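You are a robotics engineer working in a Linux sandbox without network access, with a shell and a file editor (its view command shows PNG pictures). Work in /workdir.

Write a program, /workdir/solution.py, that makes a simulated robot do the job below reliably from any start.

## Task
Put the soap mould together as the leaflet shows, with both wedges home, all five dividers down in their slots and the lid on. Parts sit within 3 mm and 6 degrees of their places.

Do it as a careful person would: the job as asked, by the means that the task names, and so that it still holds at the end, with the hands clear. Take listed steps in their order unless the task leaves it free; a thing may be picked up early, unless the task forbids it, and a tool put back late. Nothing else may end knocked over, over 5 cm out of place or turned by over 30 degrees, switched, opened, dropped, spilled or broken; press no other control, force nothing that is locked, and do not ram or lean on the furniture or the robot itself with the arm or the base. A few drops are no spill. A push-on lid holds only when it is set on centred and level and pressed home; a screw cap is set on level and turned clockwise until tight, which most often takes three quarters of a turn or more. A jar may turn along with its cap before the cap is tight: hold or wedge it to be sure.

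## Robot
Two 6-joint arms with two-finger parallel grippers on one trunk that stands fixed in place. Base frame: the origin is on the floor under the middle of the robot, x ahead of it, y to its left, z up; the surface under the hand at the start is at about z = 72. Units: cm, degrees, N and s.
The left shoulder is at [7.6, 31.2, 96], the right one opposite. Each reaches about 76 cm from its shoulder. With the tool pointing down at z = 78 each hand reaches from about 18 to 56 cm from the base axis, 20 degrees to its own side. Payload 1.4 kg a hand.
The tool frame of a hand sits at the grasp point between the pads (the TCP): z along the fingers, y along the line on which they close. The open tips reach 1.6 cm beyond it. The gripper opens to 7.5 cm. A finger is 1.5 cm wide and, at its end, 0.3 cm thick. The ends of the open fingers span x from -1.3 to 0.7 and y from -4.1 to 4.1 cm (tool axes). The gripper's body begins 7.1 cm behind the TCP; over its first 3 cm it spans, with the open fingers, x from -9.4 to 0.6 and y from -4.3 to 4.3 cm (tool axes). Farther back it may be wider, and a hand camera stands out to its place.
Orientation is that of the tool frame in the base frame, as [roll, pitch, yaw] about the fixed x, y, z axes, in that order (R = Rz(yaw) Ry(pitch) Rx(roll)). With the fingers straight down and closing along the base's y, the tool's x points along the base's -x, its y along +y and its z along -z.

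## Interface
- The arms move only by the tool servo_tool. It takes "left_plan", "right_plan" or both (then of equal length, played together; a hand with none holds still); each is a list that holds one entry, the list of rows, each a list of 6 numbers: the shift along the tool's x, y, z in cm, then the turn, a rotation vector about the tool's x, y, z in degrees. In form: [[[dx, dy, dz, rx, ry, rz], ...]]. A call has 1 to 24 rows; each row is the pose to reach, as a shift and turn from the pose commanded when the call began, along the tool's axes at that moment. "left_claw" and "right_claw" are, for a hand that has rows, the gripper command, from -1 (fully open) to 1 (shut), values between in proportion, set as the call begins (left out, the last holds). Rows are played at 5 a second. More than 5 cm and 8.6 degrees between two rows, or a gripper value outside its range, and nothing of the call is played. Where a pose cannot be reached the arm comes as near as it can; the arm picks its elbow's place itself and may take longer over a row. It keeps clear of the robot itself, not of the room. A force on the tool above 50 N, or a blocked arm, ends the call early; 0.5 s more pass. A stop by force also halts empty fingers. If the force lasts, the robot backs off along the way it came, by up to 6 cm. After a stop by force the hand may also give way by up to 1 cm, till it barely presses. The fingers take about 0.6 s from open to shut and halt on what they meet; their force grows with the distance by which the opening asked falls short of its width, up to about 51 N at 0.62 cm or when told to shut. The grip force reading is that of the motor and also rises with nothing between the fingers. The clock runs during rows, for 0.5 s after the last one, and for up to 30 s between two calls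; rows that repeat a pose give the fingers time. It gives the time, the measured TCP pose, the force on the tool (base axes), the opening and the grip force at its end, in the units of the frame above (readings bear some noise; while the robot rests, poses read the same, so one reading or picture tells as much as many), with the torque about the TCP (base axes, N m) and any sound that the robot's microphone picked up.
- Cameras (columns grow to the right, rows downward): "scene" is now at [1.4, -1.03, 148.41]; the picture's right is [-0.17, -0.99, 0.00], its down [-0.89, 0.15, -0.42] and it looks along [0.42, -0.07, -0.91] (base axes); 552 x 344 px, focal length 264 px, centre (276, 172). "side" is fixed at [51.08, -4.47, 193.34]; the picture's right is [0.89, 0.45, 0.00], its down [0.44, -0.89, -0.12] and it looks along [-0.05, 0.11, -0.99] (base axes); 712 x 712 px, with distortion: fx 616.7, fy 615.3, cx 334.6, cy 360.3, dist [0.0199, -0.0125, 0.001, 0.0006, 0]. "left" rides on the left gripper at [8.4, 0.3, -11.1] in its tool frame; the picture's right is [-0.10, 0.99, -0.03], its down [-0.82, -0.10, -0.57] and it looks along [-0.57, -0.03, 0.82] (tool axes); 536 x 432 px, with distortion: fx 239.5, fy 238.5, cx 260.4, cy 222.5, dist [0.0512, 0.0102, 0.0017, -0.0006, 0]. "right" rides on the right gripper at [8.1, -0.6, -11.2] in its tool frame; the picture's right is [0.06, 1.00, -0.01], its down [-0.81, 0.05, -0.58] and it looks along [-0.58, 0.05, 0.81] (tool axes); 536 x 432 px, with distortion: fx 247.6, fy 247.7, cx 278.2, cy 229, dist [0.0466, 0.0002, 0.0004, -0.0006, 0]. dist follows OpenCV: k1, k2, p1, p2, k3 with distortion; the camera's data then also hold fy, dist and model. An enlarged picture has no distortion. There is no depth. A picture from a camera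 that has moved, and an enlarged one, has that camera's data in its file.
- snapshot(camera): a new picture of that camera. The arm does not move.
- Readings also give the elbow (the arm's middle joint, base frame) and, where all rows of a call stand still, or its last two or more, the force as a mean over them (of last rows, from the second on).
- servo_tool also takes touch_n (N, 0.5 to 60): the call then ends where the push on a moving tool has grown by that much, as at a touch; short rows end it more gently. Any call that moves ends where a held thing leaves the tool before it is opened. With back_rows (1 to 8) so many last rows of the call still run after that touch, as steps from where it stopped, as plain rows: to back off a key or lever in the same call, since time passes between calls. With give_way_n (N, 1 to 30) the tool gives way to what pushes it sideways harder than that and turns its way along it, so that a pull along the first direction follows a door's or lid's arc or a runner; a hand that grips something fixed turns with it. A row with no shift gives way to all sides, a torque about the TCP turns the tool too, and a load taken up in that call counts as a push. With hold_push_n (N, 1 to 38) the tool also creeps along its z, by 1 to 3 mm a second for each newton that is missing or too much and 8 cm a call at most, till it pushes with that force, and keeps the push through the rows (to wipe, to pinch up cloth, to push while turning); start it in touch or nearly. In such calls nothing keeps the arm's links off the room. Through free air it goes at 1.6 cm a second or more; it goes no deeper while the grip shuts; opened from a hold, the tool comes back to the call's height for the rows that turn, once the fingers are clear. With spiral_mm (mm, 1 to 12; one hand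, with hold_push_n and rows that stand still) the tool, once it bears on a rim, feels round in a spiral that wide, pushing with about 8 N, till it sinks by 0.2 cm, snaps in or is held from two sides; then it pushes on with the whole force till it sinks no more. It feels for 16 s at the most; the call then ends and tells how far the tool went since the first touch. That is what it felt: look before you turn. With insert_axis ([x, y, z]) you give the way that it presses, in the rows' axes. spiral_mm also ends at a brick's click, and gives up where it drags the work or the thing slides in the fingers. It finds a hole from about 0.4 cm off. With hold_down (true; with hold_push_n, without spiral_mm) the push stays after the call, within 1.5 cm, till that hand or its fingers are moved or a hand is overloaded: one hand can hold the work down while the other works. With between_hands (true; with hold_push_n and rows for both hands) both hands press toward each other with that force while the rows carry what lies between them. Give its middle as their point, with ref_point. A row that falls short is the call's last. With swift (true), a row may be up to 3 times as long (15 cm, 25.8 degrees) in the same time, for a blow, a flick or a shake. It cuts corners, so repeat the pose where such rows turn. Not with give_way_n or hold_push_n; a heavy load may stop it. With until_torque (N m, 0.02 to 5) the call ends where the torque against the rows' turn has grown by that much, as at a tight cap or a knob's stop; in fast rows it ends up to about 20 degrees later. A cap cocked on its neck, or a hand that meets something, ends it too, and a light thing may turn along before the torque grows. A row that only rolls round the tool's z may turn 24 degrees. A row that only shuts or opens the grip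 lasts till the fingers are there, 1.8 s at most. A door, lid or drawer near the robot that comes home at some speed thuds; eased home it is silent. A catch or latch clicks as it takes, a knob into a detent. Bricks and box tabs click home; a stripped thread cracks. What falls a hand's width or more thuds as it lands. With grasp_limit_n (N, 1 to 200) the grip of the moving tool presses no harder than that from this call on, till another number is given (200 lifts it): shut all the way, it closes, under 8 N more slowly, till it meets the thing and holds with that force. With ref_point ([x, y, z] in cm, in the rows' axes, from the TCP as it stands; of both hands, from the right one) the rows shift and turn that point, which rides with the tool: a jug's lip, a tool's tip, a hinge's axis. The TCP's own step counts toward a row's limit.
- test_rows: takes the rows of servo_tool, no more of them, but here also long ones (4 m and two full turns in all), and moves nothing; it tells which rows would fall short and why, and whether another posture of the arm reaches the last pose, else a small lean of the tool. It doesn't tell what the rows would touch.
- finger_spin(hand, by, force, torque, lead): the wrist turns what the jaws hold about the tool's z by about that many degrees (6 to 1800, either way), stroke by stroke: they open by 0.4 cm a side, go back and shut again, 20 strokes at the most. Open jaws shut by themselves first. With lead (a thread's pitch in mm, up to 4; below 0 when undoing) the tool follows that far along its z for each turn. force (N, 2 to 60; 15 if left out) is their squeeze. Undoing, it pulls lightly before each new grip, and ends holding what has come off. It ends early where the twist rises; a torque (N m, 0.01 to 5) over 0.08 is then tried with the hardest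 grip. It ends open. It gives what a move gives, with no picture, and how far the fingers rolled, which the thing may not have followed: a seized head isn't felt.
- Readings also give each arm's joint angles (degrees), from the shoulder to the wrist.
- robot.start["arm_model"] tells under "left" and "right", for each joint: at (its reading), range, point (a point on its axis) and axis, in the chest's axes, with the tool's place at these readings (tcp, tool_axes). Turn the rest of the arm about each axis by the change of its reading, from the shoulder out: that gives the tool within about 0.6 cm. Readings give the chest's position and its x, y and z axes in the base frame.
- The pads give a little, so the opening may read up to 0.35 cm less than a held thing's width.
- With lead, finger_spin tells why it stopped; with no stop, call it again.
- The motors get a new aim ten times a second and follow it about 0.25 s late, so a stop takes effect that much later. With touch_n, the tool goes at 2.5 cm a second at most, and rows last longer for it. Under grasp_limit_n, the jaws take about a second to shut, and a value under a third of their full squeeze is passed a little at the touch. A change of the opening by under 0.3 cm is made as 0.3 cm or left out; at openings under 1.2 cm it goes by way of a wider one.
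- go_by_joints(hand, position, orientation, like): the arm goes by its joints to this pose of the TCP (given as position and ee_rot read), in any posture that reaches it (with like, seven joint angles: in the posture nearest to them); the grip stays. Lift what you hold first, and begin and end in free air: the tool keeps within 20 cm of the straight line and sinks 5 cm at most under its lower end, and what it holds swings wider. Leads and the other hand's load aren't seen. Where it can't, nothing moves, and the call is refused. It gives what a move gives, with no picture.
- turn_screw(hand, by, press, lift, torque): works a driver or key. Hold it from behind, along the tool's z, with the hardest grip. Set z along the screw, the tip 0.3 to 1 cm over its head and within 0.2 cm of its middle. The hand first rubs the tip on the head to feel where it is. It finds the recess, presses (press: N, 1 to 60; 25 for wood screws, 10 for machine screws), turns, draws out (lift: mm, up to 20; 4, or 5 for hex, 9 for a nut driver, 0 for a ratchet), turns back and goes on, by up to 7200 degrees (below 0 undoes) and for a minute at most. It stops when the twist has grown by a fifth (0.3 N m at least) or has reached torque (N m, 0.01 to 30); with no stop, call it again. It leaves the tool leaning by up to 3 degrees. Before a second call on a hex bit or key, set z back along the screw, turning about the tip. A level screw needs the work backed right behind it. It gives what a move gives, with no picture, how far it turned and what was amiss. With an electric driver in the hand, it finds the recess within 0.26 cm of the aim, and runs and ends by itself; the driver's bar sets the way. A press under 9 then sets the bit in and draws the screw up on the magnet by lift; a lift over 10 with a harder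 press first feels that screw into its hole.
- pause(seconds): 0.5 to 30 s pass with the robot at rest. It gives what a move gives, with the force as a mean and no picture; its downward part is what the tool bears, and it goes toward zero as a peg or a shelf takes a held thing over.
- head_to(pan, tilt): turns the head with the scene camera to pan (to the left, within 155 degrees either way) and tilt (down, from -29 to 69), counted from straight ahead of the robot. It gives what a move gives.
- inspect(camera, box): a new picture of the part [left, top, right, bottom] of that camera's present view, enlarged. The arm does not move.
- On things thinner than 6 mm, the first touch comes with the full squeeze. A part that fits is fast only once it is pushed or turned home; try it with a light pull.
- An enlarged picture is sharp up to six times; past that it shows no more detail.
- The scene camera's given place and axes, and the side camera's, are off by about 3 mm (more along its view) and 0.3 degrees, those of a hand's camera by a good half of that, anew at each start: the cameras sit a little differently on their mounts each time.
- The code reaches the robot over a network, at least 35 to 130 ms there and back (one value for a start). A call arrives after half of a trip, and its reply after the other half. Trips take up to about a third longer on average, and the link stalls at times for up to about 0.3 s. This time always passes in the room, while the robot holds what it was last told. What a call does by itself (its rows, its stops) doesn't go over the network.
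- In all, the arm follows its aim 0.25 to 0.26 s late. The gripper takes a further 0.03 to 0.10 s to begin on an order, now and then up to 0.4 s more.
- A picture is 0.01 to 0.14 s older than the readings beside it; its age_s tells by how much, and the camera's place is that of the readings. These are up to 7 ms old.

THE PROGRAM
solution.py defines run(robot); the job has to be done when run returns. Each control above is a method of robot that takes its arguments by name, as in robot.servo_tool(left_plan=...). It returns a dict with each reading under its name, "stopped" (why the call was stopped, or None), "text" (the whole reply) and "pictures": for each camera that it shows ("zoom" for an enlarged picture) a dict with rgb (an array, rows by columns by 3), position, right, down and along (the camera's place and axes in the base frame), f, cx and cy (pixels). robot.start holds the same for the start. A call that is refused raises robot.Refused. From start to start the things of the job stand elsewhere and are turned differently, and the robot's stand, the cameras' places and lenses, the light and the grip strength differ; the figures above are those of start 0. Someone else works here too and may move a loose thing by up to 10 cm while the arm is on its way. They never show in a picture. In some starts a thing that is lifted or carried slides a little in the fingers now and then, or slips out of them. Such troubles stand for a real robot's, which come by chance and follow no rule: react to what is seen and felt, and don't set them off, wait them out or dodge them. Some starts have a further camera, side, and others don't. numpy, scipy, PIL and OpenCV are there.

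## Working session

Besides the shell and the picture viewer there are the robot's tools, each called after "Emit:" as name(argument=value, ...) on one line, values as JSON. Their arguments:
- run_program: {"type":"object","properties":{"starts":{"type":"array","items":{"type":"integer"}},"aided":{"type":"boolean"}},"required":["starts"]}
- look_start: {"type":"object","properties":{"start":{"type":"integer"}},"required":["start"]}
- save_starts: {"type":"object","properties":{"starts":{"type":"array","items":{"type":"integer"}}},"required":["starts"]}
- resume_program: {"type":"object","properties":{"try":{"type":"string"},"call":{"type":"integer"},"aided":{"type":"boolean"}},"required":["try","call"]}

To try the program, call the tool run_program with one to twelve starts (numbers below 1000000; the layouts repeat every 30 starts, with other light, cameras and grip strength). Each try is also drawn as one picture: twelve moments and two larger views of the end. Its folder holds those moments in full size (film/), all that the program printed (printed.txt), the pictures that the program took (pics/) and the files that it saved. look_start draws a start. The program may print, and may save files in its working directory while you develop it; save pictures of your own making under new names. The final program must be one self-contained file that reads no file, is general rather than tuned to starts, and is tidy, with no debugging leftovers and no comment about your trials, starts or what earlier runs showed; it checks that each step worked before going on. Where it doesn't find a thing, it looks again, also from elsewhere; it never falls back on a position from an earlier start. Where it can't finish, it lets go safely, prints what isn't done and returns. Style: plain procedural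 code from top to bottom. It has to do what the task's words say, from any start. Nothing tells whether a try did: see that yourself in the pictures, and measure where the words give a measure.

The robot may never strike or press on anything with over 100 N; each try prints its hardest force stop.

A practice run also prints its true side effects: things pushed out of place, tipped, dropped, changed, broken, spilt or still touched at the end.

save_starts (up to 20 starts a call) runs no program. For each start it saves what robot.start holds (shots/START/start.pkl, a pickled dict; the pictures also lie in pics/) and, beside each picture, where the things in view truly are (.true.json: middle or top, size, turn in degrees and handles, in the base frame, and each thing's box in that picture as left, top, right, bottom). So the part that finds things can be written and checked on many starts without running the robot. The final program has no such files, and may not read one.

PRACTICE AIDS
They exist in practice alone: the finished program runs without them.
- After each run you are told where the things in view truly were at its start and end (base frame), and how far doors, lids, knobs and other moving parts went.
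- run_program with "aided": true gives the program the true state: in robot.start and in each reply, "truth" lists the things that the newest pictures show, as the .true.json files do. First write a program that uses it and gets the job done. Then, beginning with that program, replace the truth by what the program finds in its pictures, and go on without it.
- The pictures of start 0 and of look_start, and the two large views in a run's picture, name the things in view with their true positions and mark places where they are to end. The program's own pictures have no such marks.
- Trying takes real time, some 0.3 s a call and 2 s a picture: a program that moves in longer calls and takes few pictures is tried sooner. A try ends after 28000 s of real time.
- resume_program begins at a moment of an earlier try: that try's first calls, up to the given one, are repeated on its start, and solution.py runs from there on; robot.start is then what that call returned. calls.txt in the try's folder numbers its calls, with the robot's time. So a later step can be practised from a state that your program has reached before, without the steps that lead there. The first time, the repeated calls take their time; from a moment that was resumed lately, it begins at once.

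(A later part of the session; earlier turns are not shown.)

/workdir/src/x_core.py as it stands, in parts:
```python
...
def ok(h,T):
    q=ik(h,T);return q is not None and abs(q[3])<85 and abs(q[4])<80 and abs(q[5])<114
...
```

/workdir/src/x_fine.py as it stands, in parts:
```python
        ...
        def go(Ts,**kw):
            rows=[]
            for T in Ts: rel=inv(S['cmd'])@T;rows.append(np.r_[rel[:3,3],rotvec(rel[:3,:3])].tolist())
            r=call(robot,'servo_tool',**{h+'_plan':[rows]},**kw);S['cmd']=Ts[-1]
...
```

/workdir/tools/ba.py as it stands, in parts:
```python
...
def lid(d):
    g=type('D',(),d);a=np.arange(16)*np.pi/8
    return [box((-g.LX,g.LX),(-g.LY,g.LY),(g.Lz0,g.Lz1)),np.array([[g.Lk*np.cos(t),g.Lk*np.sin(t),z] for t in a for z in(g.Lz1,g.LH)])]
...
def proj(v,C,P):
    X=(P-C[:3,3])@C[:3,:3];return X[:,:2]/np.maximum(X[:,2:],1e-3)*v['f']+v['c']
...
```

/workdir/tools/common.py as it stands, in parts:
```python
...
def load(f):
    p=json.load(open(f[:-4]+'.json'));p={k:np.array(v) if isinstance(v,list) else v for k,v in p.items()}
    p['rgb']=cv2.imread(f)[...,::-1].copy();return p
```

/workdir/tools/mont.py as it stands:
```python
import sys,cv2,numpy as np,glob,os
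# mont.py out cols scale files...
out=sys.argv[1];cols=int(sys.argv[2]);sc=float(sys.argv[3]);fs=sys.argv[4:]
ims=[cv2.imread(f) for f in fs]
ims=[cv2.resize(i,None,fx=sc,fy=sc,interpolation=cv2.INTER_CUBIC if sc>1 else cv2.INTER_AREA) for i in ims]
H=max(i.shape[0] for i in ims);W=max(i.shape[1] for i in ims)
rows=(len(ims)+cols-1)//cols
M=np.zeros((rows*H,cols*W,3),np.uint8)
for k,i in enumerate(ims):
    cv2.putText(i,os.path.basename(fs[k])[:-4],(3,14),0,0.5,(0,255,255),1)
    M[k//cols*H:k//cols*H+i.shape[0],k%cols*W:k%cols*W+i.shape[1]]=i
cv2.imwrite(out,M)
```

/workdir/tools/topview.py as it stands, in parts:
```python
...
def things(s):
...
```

View /workdir/tmp/a.png

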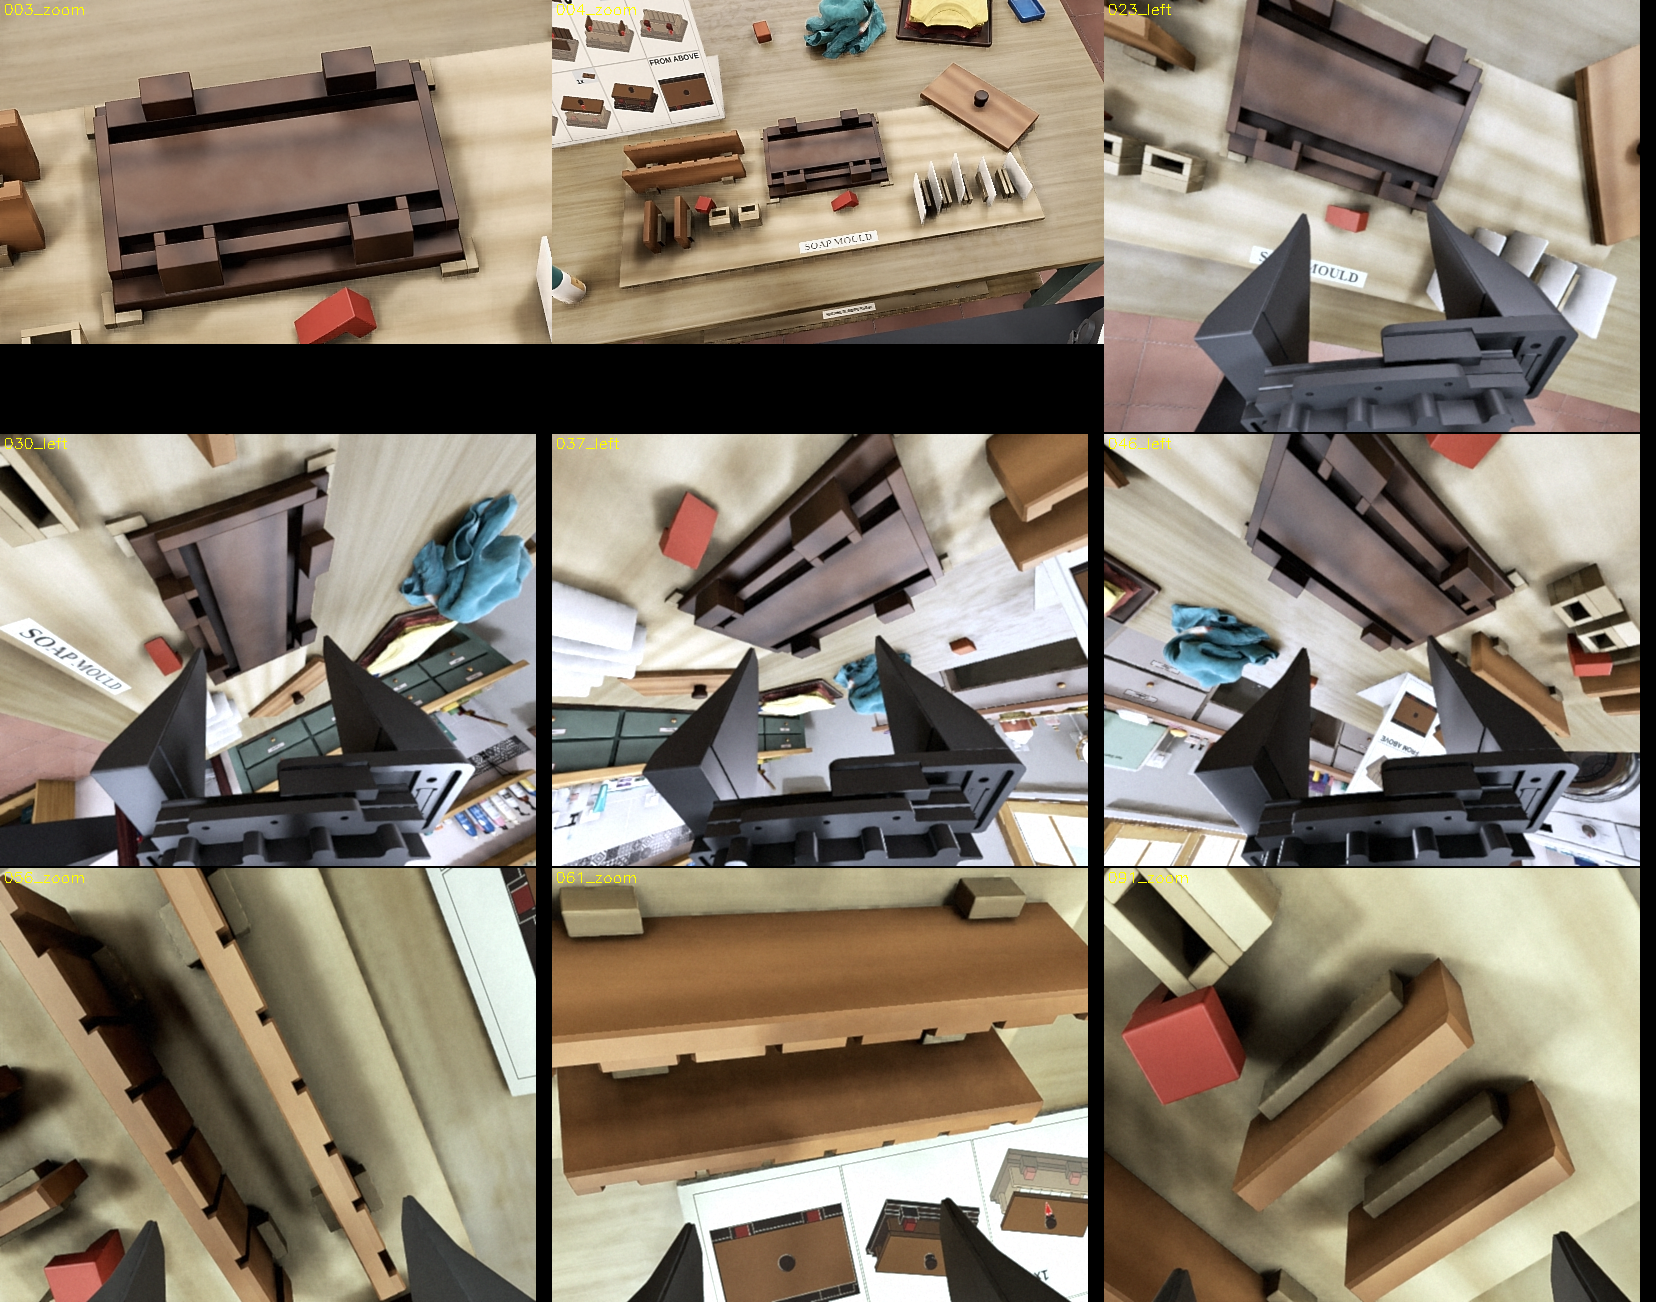

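View /workdir/tmp/b.png

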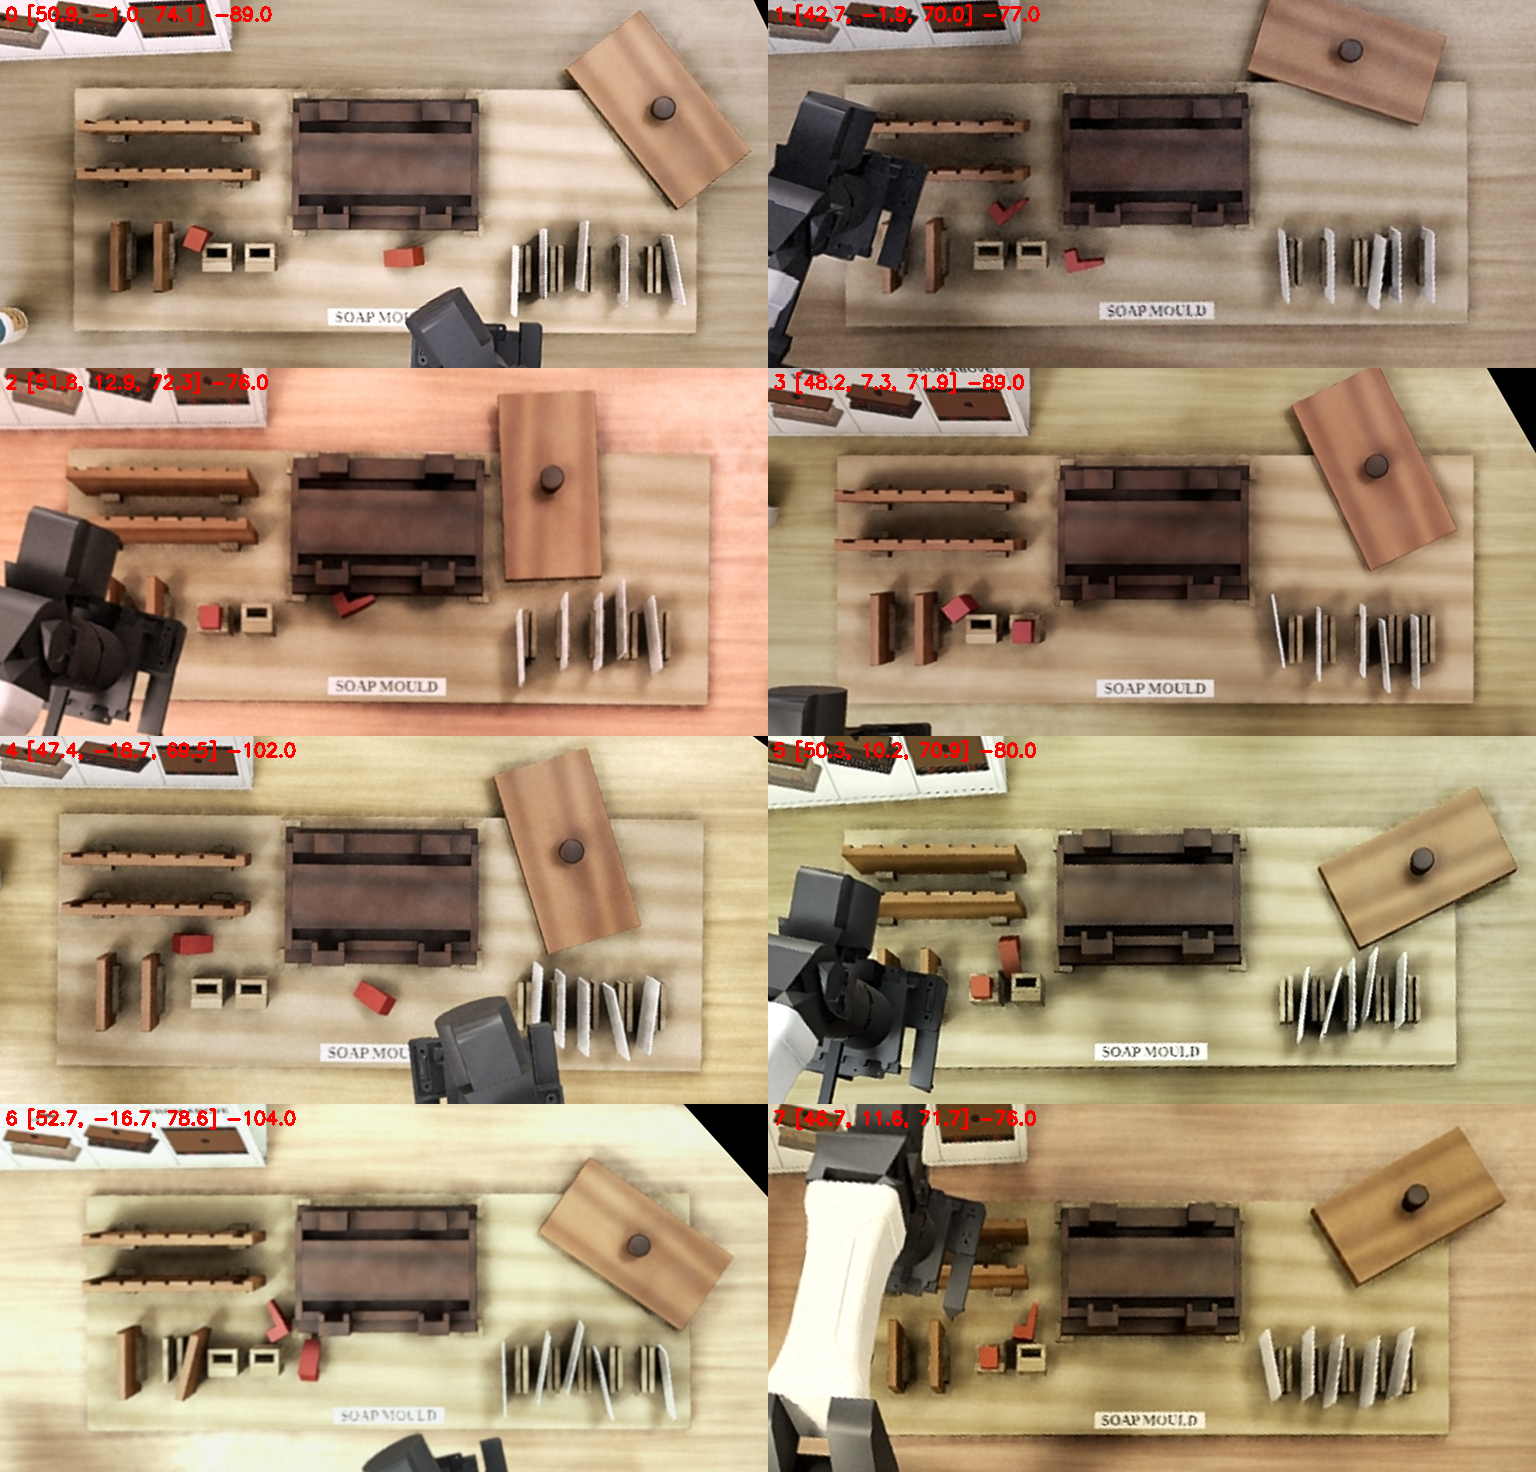

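```bash
cd /workdir && export OMP_NUM_THREADS=1 OPENBLAS_NUM_THREADS=1; grep -A16 "=== start 31 " tmp/summ.txt | cut -c1-150; python - <<'E'
import pickle,numpy as np,cv2
d=pickle.load(open('shots/0/start.pkl','rb'))
print(d['arm_model']['left']['range'],d['arm_model']['right']['range'])
print({k:v for k,v in d.items() if k not in('pictures','arm_model','text')})
print({k:v for k,v in d['pictures']['left'].items() if k!='rgb'})
print({k:v for k,v in d['pictures']['scene'].items() if k!='rgb'})
print(set((c,p['rgb'].shape,'dist' in p,p.get('model')) for s in range(40) for c,p in pickle.load(open(f'shots/{s}/start.pkl','rb'))['pictures'].items()))
im=cv2.imread('runs/004_start0/pics/023_left.png')[180:,60:500]
cv2.imwrite('tmp/a.png',cv2.resize((255*(im/255.)**.6).astype(np.uint8),None,fx=3,fy=3,interpolation=cv2.INTER_CUBIC))
E
ls runs/004_start0/pics | tail -32 | grep png | tr '\n' ' '
```

```text
=== start 31 ['scene', 'right', 'left', 'side'] L [31.77, 24.29, 96.72] R [36.21, -47.84, 91.05] [-13.5, 62.9] [0.01, 0.02, 96.02] scene [  1.56  -1.4
    slotted side [46.5, 26.3, 72.2] [21.2, 1.4, 6.4] 103.0 0 [69.0, 75.4]
    slotted side [40.9, 24.9, 72.2] [21.2, 1.4, 6.4] 103.0 0 [69.0, 75.4]
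    end board [29.6, 28.7, 71.6] [1.2, 8.6, 5.2] 103.0 0 [69.0, 74.2]
    end board [30.8, 23.6, 71.6] [1.2, 8.6, 5.2] 103.0 0 [69.0, 74.2]
    divider [39.3, -18.9, 71.6] [0.3, 8.6, 5.2] 107.0 0 [69.0, 74.2]
    divider [40.6, -24.4, 71.6] [0.3, 8.6, 5.2] 103.0 0 [69.0, 74.2]
    divider [41.1, -30.3, 71.6] [0.3, 8.6, 5.2] 97.0 0 [69.0, 74.2]
    divider [42.4, -32.3, 71.6] [0.3, 8.6, 5.2] 103.0 0 [69.0, 74.2]
    divider [43.3, -36.2, 71.6] [0.3, 8.6, 5.2] 103.0 0 [69.0, 74.2]
    wedge [38.6, 16.2, 70.2] [2.3, 2.6, 4.6] 168.0 90 [69.0, 71.3]
    wedge [34.3, 5.5, 70.2] [2.3, 2.6, 4.6] 142.0 90 [69.0, 71.3]
    mould lid [66.8, -20.9, 70.7] [22.6, 11.8, 4.1] -95.0 5 [67.9, 73.6]
    mould board [42.7, -1.9, 70.0] [79.1, 30.9, 4.2] -77.0 0 [67.9, 72.1]
    mould base [48.4, -0.6, 71.3] [23.2, 16.4, 4.6] -77.0 0 [69.0, 73.6]
    mould leaflet [62.5, 42.3, 81.1] [42.0, 19.3, 26.5] -75.0 0 [67.9, 94.4]
=== start 32 ['scene', 'right', 'left', 'side'] L [38.19, 37.56, 93.86] R [39.75, -39.21, 93.34] [25.4, 49.7] [0.0, 0.0, 96.0] scene [  2.38   3.31 15
[[-148.0, 173.0], [-88.0, 118.0], [0.0, 0.0], [2.0, 175.0], [-88.0, 88.0], [2.0, 178.0], [-118.0, 118.0]] [[-148.0, 173.0], [-88.0, 118.0], [0.0, 0.0], [2.0, 175.0], [-88.0, 88.0], [2.0, 178.0], [-118.0, 118.0]]
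{'stopped': None, 't': 0.0, 'left_position': [24.74, 48.23, 100.12], 'left_ee_rot': [179.1, 0.1, -179.9], 'left_wrist_force': [-0.6, 0.4, -0.3], 'left_wrist_torque': [-0.02, 0.01, 0.03], 'left_opening': 7.51, 'left_grasp_force': 0.1, 'left_joint angles': [-37.9, 4.4, 0.0, 95.2, 79.8, 90.6, -37.9], 'left_elbow': [9.2, 32.49, 122.3], 'right_position': [31.43, -10.93, 95.55], 'right_ee_rot': [179.6, -0.2, -179.8], 'right_wrist_force': [0.1, 0.3, -0.6], 'right_wrist_torque': [0.02, 0.01, 0.0], 'right_opening': 7.51, 'right_grasp_force': 0.0, 'right_joint angles': [32.4, 18.1, 0.0, 89.1, 72.8, 89.6, 32.2], 'right_elbow': [14.59, -24.52, 121.1], 'chest position': [0.0, 0.01, 96.02], 'chest axes': [[1.0, 0.0, 0.0], [0.0, 1.0, 0.0], [0.0, 0.0, 1.0]], 'head pan, tilt': [-9.7, 64.9]}
{'position': array([ 16.43,  48.27, 111.15]), 'right': array([0.0959, 0.9945, 0.0416]), 'down': array([ 0.8175, -0.1026,  0.5667]), 'along': array([ 0.5679, -0.0203, -0.8228]), 'f': 239.5, 'cx': 260.4, 'cy': 222.5, 'fy': 238.5, 'dist': array([ 0.0512,  0.0102,  0.0017, -0.0006,  0.    ]), 'model': 'radial', 'age_s': 0.026}
{'position': array([  1.4 ,  -1.03, 148.41]), 'right': array([-0.1691, -0.9856,  0.    ]), 'down': array([-0.8925,  0.1532, -0.4242]), 'along': array([ 0.4181, -0.0717, -0.9056]), 'f': 263.8, 'cx': 276.0, 'cy': 172.0, 'age_s': 0.025}
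{('side', (712, 712, 3), True, 'radial'), ('right', (432, 536, 3), True, 'radial'), ('scene', (344, 552, 3), False, None), ('left', (432, 536, 3), True, 'radial')}
155_zoom.png 156_zoom.png 158_zoom.png 159_zoom.png 162_zoom.png 163_zoom.png 164_zoom.png 165_left.png 167_zoom.png 168_zoom.png 169_zoom.png 170_left.png 172_zoom.png 173_zoom.png 174_zoom.png 175_left.png 
```

View /workdir/tmp/a.png

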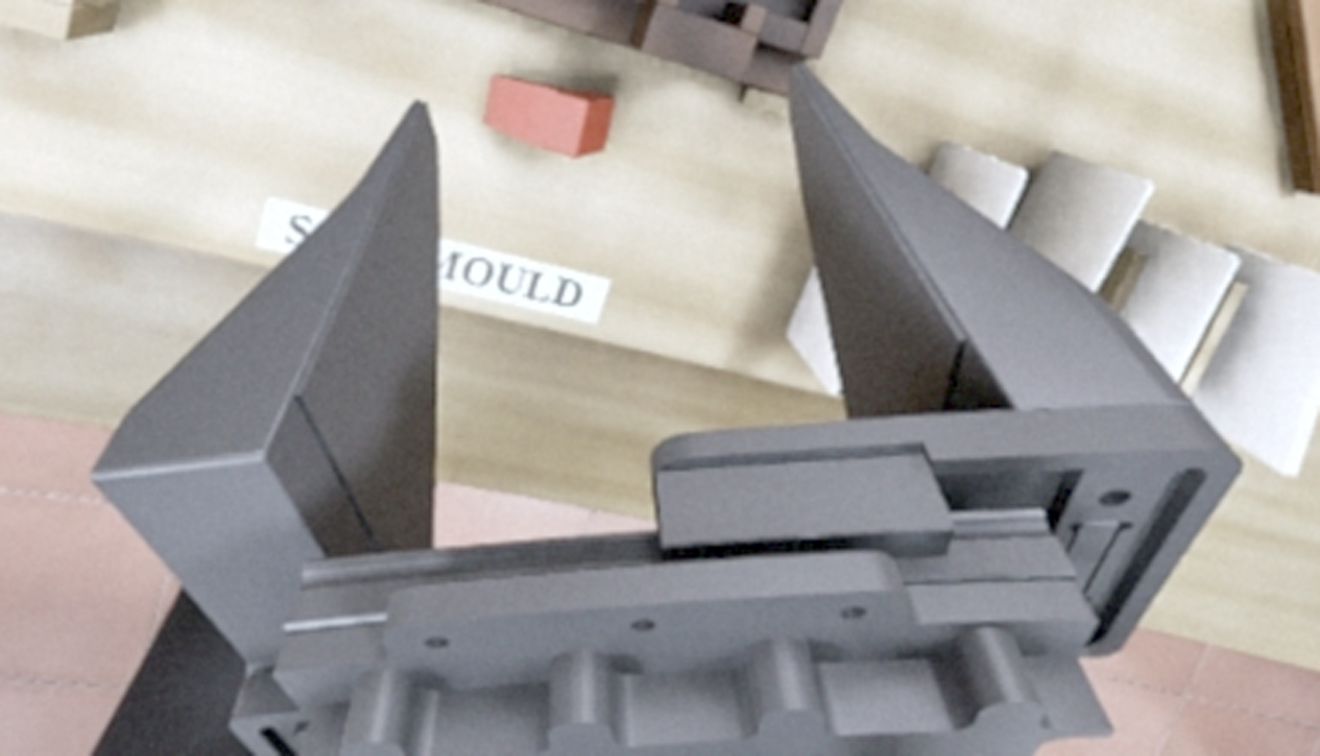

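```bash
cd /workdir && export OMP_NUM_THREADS=1 OPENBLAS_NUM_THREADS=1; python - <<'E'
import pickle,numpy as np,cv2,sys
sys.path.insert(0,'tools');from topview import proj
from scipy.spatial.transform import Rotation
np.set_printoptions(precision=2,suppress=True,linewidth=200)
A=[];B=[];Cc=[]
zs=np.arange(2.5,-6.5,-.02);ys=np.arange(-1,4,.02);xs=np.arange(-8,2,.02)
for s in range(40):
    d=pickle.load(open(f'shots/{s}/start.pkl','rb'))
    for h in('left','right'):
        p=d['pictures'][h];R=Rotation.from_euler('xyz',d[h+'_ee_rot'],degrees=True).as_matrix();t=np.array(d[h+'_position']);o=3.75
        g=np.log(p['rgb'].astype(np.float32).mean(2)+20)
        def smp(P): q=proj(p,P@R.T+t).astype(np.float32);return cv2.remap(g,q[...,0],q[...,1],cv2.INTER_LINEAR)
        Y,Z=np.meshgrid(ys,zs);A.append([smp(np.stack([Y*0+.6,sg*(Y+o),Z],-1)) for sg in(-1,1)])
        X,Z=np.meshgrid(xs,zs);B.append([smp(np.stack([X,X*0+sg*o,Z],-1)) for sg in(-1,1)])
A=np.array(A);B=np.array(B)
for z in(1.4,1.2,1,.5,0,-.5,-1,-1.5,-2,-3,-4,-5):
    i=np.argmin(abs(zs-z));e=ys[np.diff(np.exp(A[:,:,i]),axis=-1)[...,40:].argmax(-1)+40];f=xs[(-np.diff(np.exp(B[:,:,i]),axis=-1)).argmax(-1)]
    print(z,'thick',np.median(e.mean(1)).round(2),'asym',np.median(e[:,0]-e[:,1]).round(2),'mad',(np.median(abs(e[:,0]-e[:,1]))/2*1.48).round(2),'slope x',np.median(f.mean(1)).round(2))
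im=np.hstack([np.median(A,(0,1)),np.median(B,(0,1))]);cv2.imwrite('tmp/a.png',cv2.normalize(im,None,0,255,cv2.NORM_MINMAX))
E
python tools/mont.py tmp/b.png 3 .7 runs/004_start0/pics/{162,163,167,168,172,173}_zoom.png
```

```text
1.4 thick 0.62 asym 0.2 mad 0.47 slope x -2.4
1.2 thick 0.55 asym 0.18 mad 0.41 slope x -2.52
1 thick 0.52 asym 0.17 mad 0.38 slope x -2.66
0.5 thick 0.58 asym 0.1 mad 0.27 slope x -2.75
0 thick 0.68 asym 0.16 mad 0.27 slope x -2.87
-0.5 thick 0.79 asym 0.15 mad 0.27 slope x -2.94
-1 thick 0.92 asym 0.14 mad 0.37 slope x -3.45
-1.5 thick 1.23 asym 0.07 mad 0.37 slope x -3.2
-2 thick 1.48 asym 0.21 mad 0.53 slope x -3.31
-3 thick 1.93 asym 0.02 mad 0.4 slope x -3.78
-4 thick 2.18 asym 0.28 mad 0.38 slope x -4.27
-5 thick 2.45 asym -0.09 mad 0.41 slope x -5.26[ WARN:0@4.558] global loadsave.cpp:1063 imwrite_ Unsupported depth image for selected encoder is fallbacked to CV_8U.
```

View /workdir/tmp/b.png

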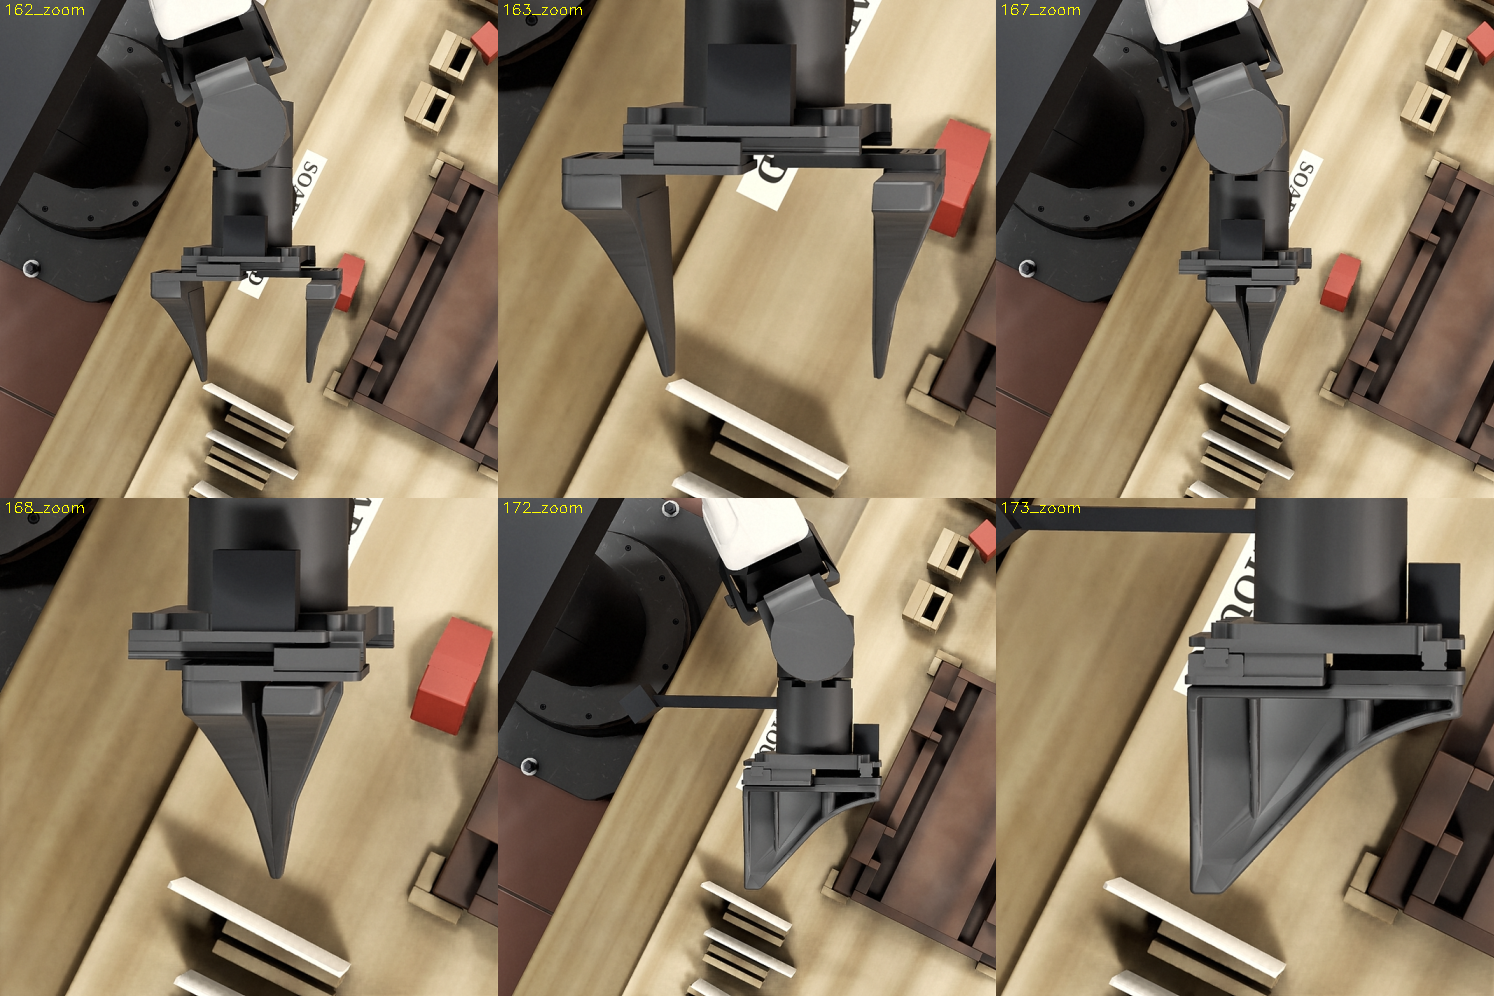

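```bash
cd /workdir && export OMP_NUM_THREADS=1 OPENBLAS_NUM_THREADS=1; mkdir -p old && mv src/x_* old/ && cat > src/p1_geometry.py <<'E'
"""Put the soap mould together: sides, end boards, wedges, dividers, lid.

Lengths are in cm, angles in degrees, poses are 4 x 4 matrices. Unless said otherwise they
are in the mould frame: its origin is on the work board under the middle of the mould's
base, x runs along the mould to the robot's right, y away from the robot and z up.

The arms are soft and their readings are off, so every picture is first located on the
edges of the work board. That calibrates the arms, and it lets each part be measured
against its place before it is lowered and checked after it is let go.
"""
import itertools
from types import SimpleNamespace as Record

import cv2
import numpy as np
from numpy.linalg import inv, norm
from scipy import ndimage
from scipy.spatial import ConvexHull
from scipy.spatial.transform import Rotation

X, Y, Z = np.eye(3)
job = Record()


# ---------------------------------------------------------------- poses

def pose(shift=(0, 0, 0), turn=(0, 0, 0)):
    """A pose, or a stack of poses, from shifts and rotation vectors."""
    shift, turn = np.array(np.broadcast_arrays(shift, turn), float)
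    result = np.zeros(shift.shape[:-1] + (4, 4))
    axes = Rotation.from_rotvec(turn.reshape(-1, 3), degrees=True).as_matrix()
    result[..., :3, :3] = axes.reshape(shift.shape + (3,))
    result[..., :3, 3] = shift
    result[..., 3, 3] = 1
    return result


def turned(axis, angle):
    return pose(turn=np.multiply.outer(angle, axis))


def twist(step, centre):
    """The motion that turns by step[3:6] about centre and shifts by step[:3]."""
    step = np.asarray(step, float)
    return pose(centre + step[..., :3], step[..., 3:6]) @ pose(-np.asarray(centre))


def difference(a, b):
    """The shift and the turn that lead from pose b to pose a."""
    axes = a[..., :3, :3] @ np.swapaxes(b[..., :3, :3], -1, -2)
    turn = Rotation.from_matrix(axes.reshape(-1, 3, 3)).as_rotvec(degrees=True)
    return np.concatenate([a[..., :3, 3] - b[..., :3, 3], turn.reshape(axes.shape[:-1])], -1)


def moved(frame, points):
    return points @ np.swapaxes(frame[..., :3, :3], -1, -2) + frame[..., None, :3, 3]


def unit(vectors):
    return vectors / np.maximum(norm(vectors, axis=-1, keepdims=True), 1e-9)


def grid(*ranges):
    return np.array(list(itertools.product(*ranges)), float)


E
cat > src/p3_kinematics.py <<'E'
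# ---------------------------------------------------------------- arm kinematics

UPPER_ARM, FOREARM, WRIST = 26.4, 25.23, 7.4
TOOL_FROM_WRIST = np.array([4.4, 0, 16.63])
# Azimuth, shoulder, bend of the elbow, and the wrist's pitch, yaw and roll.
JOINT_LOW = np.array([-110, -60, 12, -88, -88, -118])
JOINT_HIGH = np.array([110, 116, 150, 88, 88, 118])


def link_frames(arm, joints):
    """Upper arm, forearm, wrist and tool in the robot's frame."""
    q = np.moveaxis(joints, -1, 0)
    upper = pose(arm.shoulder) @ turned(Z, q[0]) @ pose(2 * X) @ turned(Y, q[1])
    fore = upper @ pose(UPPER_ARM * Z) @ turned(Y, q[2])
    wrist = fore @ pose(FOREARM * Z) @ turned(Y, q[3] + 13.76)
    tool = wrist @ pose(WRIST * Z) @ turned(X, -q[4]) @ turned(Z, q[5]) @ pose(TOOL_FROM_WRIST)
    return upper, fore, wrist, tool


def forward(arm, joints):
    return link_frames(arm, joints)[-1]


def inverse(arm, tool):
    """Joint angles for tool poses in the robot's frame; out of reach the elbow's bend is 0."""
    z = tool[..., :3, 2]
    wrist = tool[..., :3, 3] - tool[..., :3, :3] @ TOOL_FROM_WRIST - arm.shoulder
    ahead = unit(wrist * [1, 1, 0])
    across = np.cross(Z, ahead)
    yaw = (z * across).sum(-1)
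    link = unit(z - yaw[..., None] * across)
    end = wrist - WRIST * link
    out, up = (end * ahead).sum(-1) - 2, end[..., 2]
    cosine = (out ** 2 + up ** 2 - UPPER_ARM ** 2 - FOREARM ** 2) / (2 * UPPER_ARM * FOREARM)
    bend = np.arccos(np.clip(cosine, -1, 1))
    shoulder = np.arctan2(out, up) - np.arctan2(FOREARM * np.sin(bend), UPPER_ARM + FOREARM * np.cos(bend))
    pitch = np.arctan2(-link[..., 2], (link * ahead).sum(-1)) + np.radians(90 - 13.76) - shoulder - bend
    unrolled = np.cross(across, link)
    x = tool[..., :3, 0]
    roll = np.arctan2((np.cross(unrolled, x) * z).sum(-1), (unrolled * x).sum(-1))
    azimuth = np.arctan2(wrist[..., 1], wrist[..., 0])
    return np.degrees(np.stack([azimuth, shoulder, bend, pitch, np.arcsin(np.clip(yaw, -1, 1)), roll], -1))


E
cat > tools/layouts.py <<'E'
import sys,pickle;sys.path.insert(0,'tools')
from topview import things
import numpy as np
L={}
for s in range(30):
    T=things(s);b=[t for t in T if t['name']=='mould base'][0];B=[t for t in T if t['name']=='mould board'][0]
    L[s]=dict(p=np.r_[b['centre'][:2],b['foot_top_z'][0]],yaw=b['yaw'],k=B['size'][0]/79.1,kz=[t for t in T if t['name']=='slotted side'][0]['size'][2]/6.166,things=T)
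pickle.dump(L,open('tmp/layouts.pkl','wb'))
E
python tools/layouts.py; cat src/p1_geometry.py src/p3_kinematics.py > tmp/k.py; cat >> tmp/k.py <<'E'
import pickle
L=pickle.load(open('tmp/layouts.pkl','rb'))
arms=[Record(shoulder=np.array([6,30*s,96.])) for s in(1,-1)]
g=grid((-6,-3,0,3,6),range(-30,46,15),(0,180))
G=pose(np.c_[g[:,0],0*g[:,0],0*g[:,0]+5.0])@turned(Z,g[:,2])@turned(Y,180-g[:,1])
th=np.arange(0,70,4)
for s,l in L.items():
    W=pose(l['p'],l['yaw']*Z);out=[]
    for nm,p,a,piv in(('near rack',(-26.6,-1.45,0),0,4.5),('far rack',(-26.6,4.35,0),0,4.5),('front',(0,-4.5,1.44),0,0),('far',(0,4.56,1.44),0,0),('frontR',(0,-4.5,1.44),1,0),('farR',(0,4.56,1.44),1,0)):
        T=W@pose(np.array(p)*l['k']+piv*Z)@turned(X,th)[:,None]@pose(-piv*Z)@G
        q=inverse(arms[a],T);ok=((q>JOINT_LOW+5)&(q<JOINT_HIGH-5)).all(-1)
        out.append('%s %2d/%2d'%(nm,*[th[ok[:,g[:,2]==f].any(1).argmax()] if ok[:,g[:,2]==f].any() else 99 for f in(0,180)]))
    print('%2d'%s,' | '.join(out))
E
python tmp/k.py
```

```text
Traceback (most recent call last):
  File "/workdir/tools/layouts.py", line 6, in <module>
    T=things(s);b=[t for t in T if t['name']=='mould base'][0];B=[t for t in T if t['name']=='mould board'][0]
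                  ~~~~~~~~~~~~~~~~~~~~~~~~~~~~~~~~~~~~~~~~~^^^
IndexError: list index out of range
Traceback (most recent call last):
  File "/workdir/tmp/k.py", line 112, in <module>
    L=pickle.load(open('tmp/layouts.pkl','rb'))
                  ~~~~^^^^^^^^^^^^^^^^^^^^^^^^
FileNotFoundError: [Errno 2] No such file or directory: 'tmp/layouts.pkl'
```

```bash
cd /workdir && export OMP_NUM_THREADS=1 OPENBLAS_NUM_THREADS=1; cat > tools/layouts.py <<'E'
import sys,pickle;sys.path.insert(0,'tools')
from topview import things
import numpy as np
L={}
for s in range(30):
    T=things(s);b=[t for t in T if t['name']=='mould base'];B=[t for t in T if t['name']=='mould board'][0]
    a=np.radians(B['yaw']);sd=[t for t in T if t['name']=='slotted side']
    p=np.r_[b[0]['centre'][:2],b[0]['foot_top_z'][0]] if b else np.r_[np.array(B['centre'][:2])+5.8*np.array([-np.sin(a),np.cos(a)]),B['foot_top_z'][0]+1.1]
    L[s]=dict(p=p,yaw=B['yaw'],k=B['size'][0]/79.1,kz=sd[0]['size'][2]/6.166 if sd else 1,things=T)
pickle.dump(L,open('tmp/layouts.pkl','wb'))
E
python tools/layouts.py; python tmp/k.py
```

```text
Traceback (most recent call last):
  File "/workdir/tools/layouts.py", line 6, in <module>
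    T=things(s);b=[t for t in T if t['name']=='mould base'];B=[t for t in T if t['name']=='mould board'][0]
                                                              ~~~~~~~~~~~~~~~~~~~~~~~~~~~~~~~~~~~~~~~~~~^^^
IndexError: list index out of range
Traceback (most recent call last):
  File "/workdir/tmp/k.py", line 112, in <module>
    L=pickle.load(open('tmp/layouts.pkl','rb'))
                  ~~~~^^^^^^^^^^^^^^^^^^^^^^^^
FileNotFoundError: [Errno 2] No such file or directory: 'tmp/layouts.pkl'
```

```bash
cd /workdir && export OMP_NUM_THREADS=1 OPENBLAS_NUM_THREADS=1; cat > tools/layouts.py <<'E'
import sys,pickle;sys.path.insert(0,'tools')
from topview import things
import numpy as np
L={}
for s in range(30):
    T=things(s);b=[t for t in T if t['name']=='mould base'];B=[t for t in T if t['name']=='mould board']
    if not b+B: print('none',s);continue
    y=(b+B)[0]['yaw'];a=np.radians(y);sd=[t for t in T if t['name']=='slotted side']
    p=np.r_[b[0]['centre'][:2],b[0]['foot_top_z'][0]] if b else np.r_[np.array(B[0]['centre'][:2])+5.8*np.array([-np.sin(a),np.cos(a)]),B[0]['foot_top_z'][0]+1.1]
    L[s]=dict(p=p,yaw=y,k=B[0]['size'][0]/79.1 if B else b[0]['size'][0]/23.2,kz=sd[0]['size'][2]/6.166 if sd else 1,things=T)
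pickle.dump(L,open('tmp/layouts.pkl','wb'))
E
python tools/layouts.py; python tmp/k.py
```

```text
none 17
 0 near rack  0/ 0 | far rack  4/ 4 | front  0/ 0 | far  8/ 8 | frontR  0/ 0 | farR  8/ 8
 1 near rack  0/ 0 | far rack  0/ 0 | front  0/99 | far  0/56 | frontR  0/ 0 | farR  0/ 0
 2 near rack  0/ 0 | far rack  0/ 0 | front  0/ 0 | far  0/ 0 | frontR 12/ 8 | farR 32/32
 3 near rack  0/ 0 | far rack  0/ 0 | front  0/ 0 | far  0/ 0 | frontR 40/ 0 | farR  8/ 8
 4 near rack  4/ 8 | far rack 20/20 | front  4/32 | far 28/28 | frontR  0/ 0 | farR  0/ 0
 5 near rack  0/ 0 | far rack  0/ 0 | front  0/ 0 | far  0/ 0 | frontR  0/ 0 | farR 24/20
 6 near rack 20/24 | far rack 36/36 | front 16/16 | far 36/40 | frontR  0/ 0 | farR  0/ 0
 7 near rack  0/ 0 | far rack  0/ 0 | front  0/ 0 | far  0/ 0 | frontR  0/ 0 | farR 20/16
 8 near rack  0/ 0 | far rack  8/ 8 | front  0/ 0 | far 12/12 | frontR  0/ 0 | farR  0/ 0
 9 near rack  0/ 0 | far rack  0/ 0 | front  0/56 | far 12/48 | frontR  0/ 0 | farR  0/ 0
10 near rack  0/ 0 | far rack  0/ 0 | front  0/68 | far  0/44 | frontR  0/ 0 | farR  0/ 0
11 near rack  8/ 8 | far rack 20/20 | front  8/32 | far 28/28 | frontR  0/ 0 | farR 12/ 8
12 near rack  0/ 0 | far rack  0/ 0 | front  0/ 0 | far  4/ 4 | frontR  0/ 0 | farR  8/ 8
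13 near rack  4/ 4 | far rack 20/20 | front  0/ 0 | far 20/24 | frontR  0/ 4 | farR 24/20
14 near rack 12/12 | far rack 24/24 | front 12/36 | far 32/36 | frontR  0/ 0 | farR  0/ 0
15 near rack  8/ 8 | far rack 24/24 | front 12/44 | far 36/36 | frontR  0/ 0 | farR  8/ 8
16 near rack  0/ 0 | far rack  0/ 0 | front  0/ 0 | far  0/ 0 | frontR 36/ 0 | farR  0/ 0
18 near rack 16/16 | far rack 28/28 | front  8/ 8 | far 28/28 | frontR  0/ 0 | farR  8/ 8
19 near rack  0/ 0 | far rack  4/ 4 | front  0/ 0 | far  8/ 8 | frontR  0/ 0 | farR  0/ 0
20 near rack  0/ 0 | far rack  0/ 0 | front  0/56 | far  0/44 | frontR  0/ 0 | farR 12/ 8
21 near rack  0/ 0 | far rack  0/ 0 | front  0/48 | far  0/28 | frontR  0/ 0 | farR  0/ 0
22 near rack  0/ 0 | far rack  0/ 0 | front  0/ 0 | far  0/ 0 | frontR  4/ 4 | farR 28/24
23 near rack  4/ 4 | far rack 20/20 | front  0/ 0 | far 20/20 | frontR  0/ 0 | farR 20/16
24 near rack  0/ 0 | far rack 12/16 | front  0/ 0 | far 16/16 | frontR  0/ 0 | farR  0/ 0
25 near rack  0/ 0 | far rack  4/ 4 | front  0/ 0 | far  4/ 4 | frontR  0/ 0 | farR 20/20
26 near rack  0/ 0 | far rack  0/ 0 | front  0/ 0 | far  0/ 0 | frontR  0/ 0 | farR 16/16
27 near rack  8/12 | far rack 24/24 | front  4/ 4 | far 24/24 | frontR  4/ 4 | farR 24/24
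28 near rack  0/ 0 | far rack  0/ 0 | front  0/68 | far  0/52 | frontR  0/ 0 | farR  4/ 4
29 near rack  0/ 0 | far rack 12/12 | front  0/ 0 | far 12/12 | frontR  0/ 0 | farR  0/ 0
```

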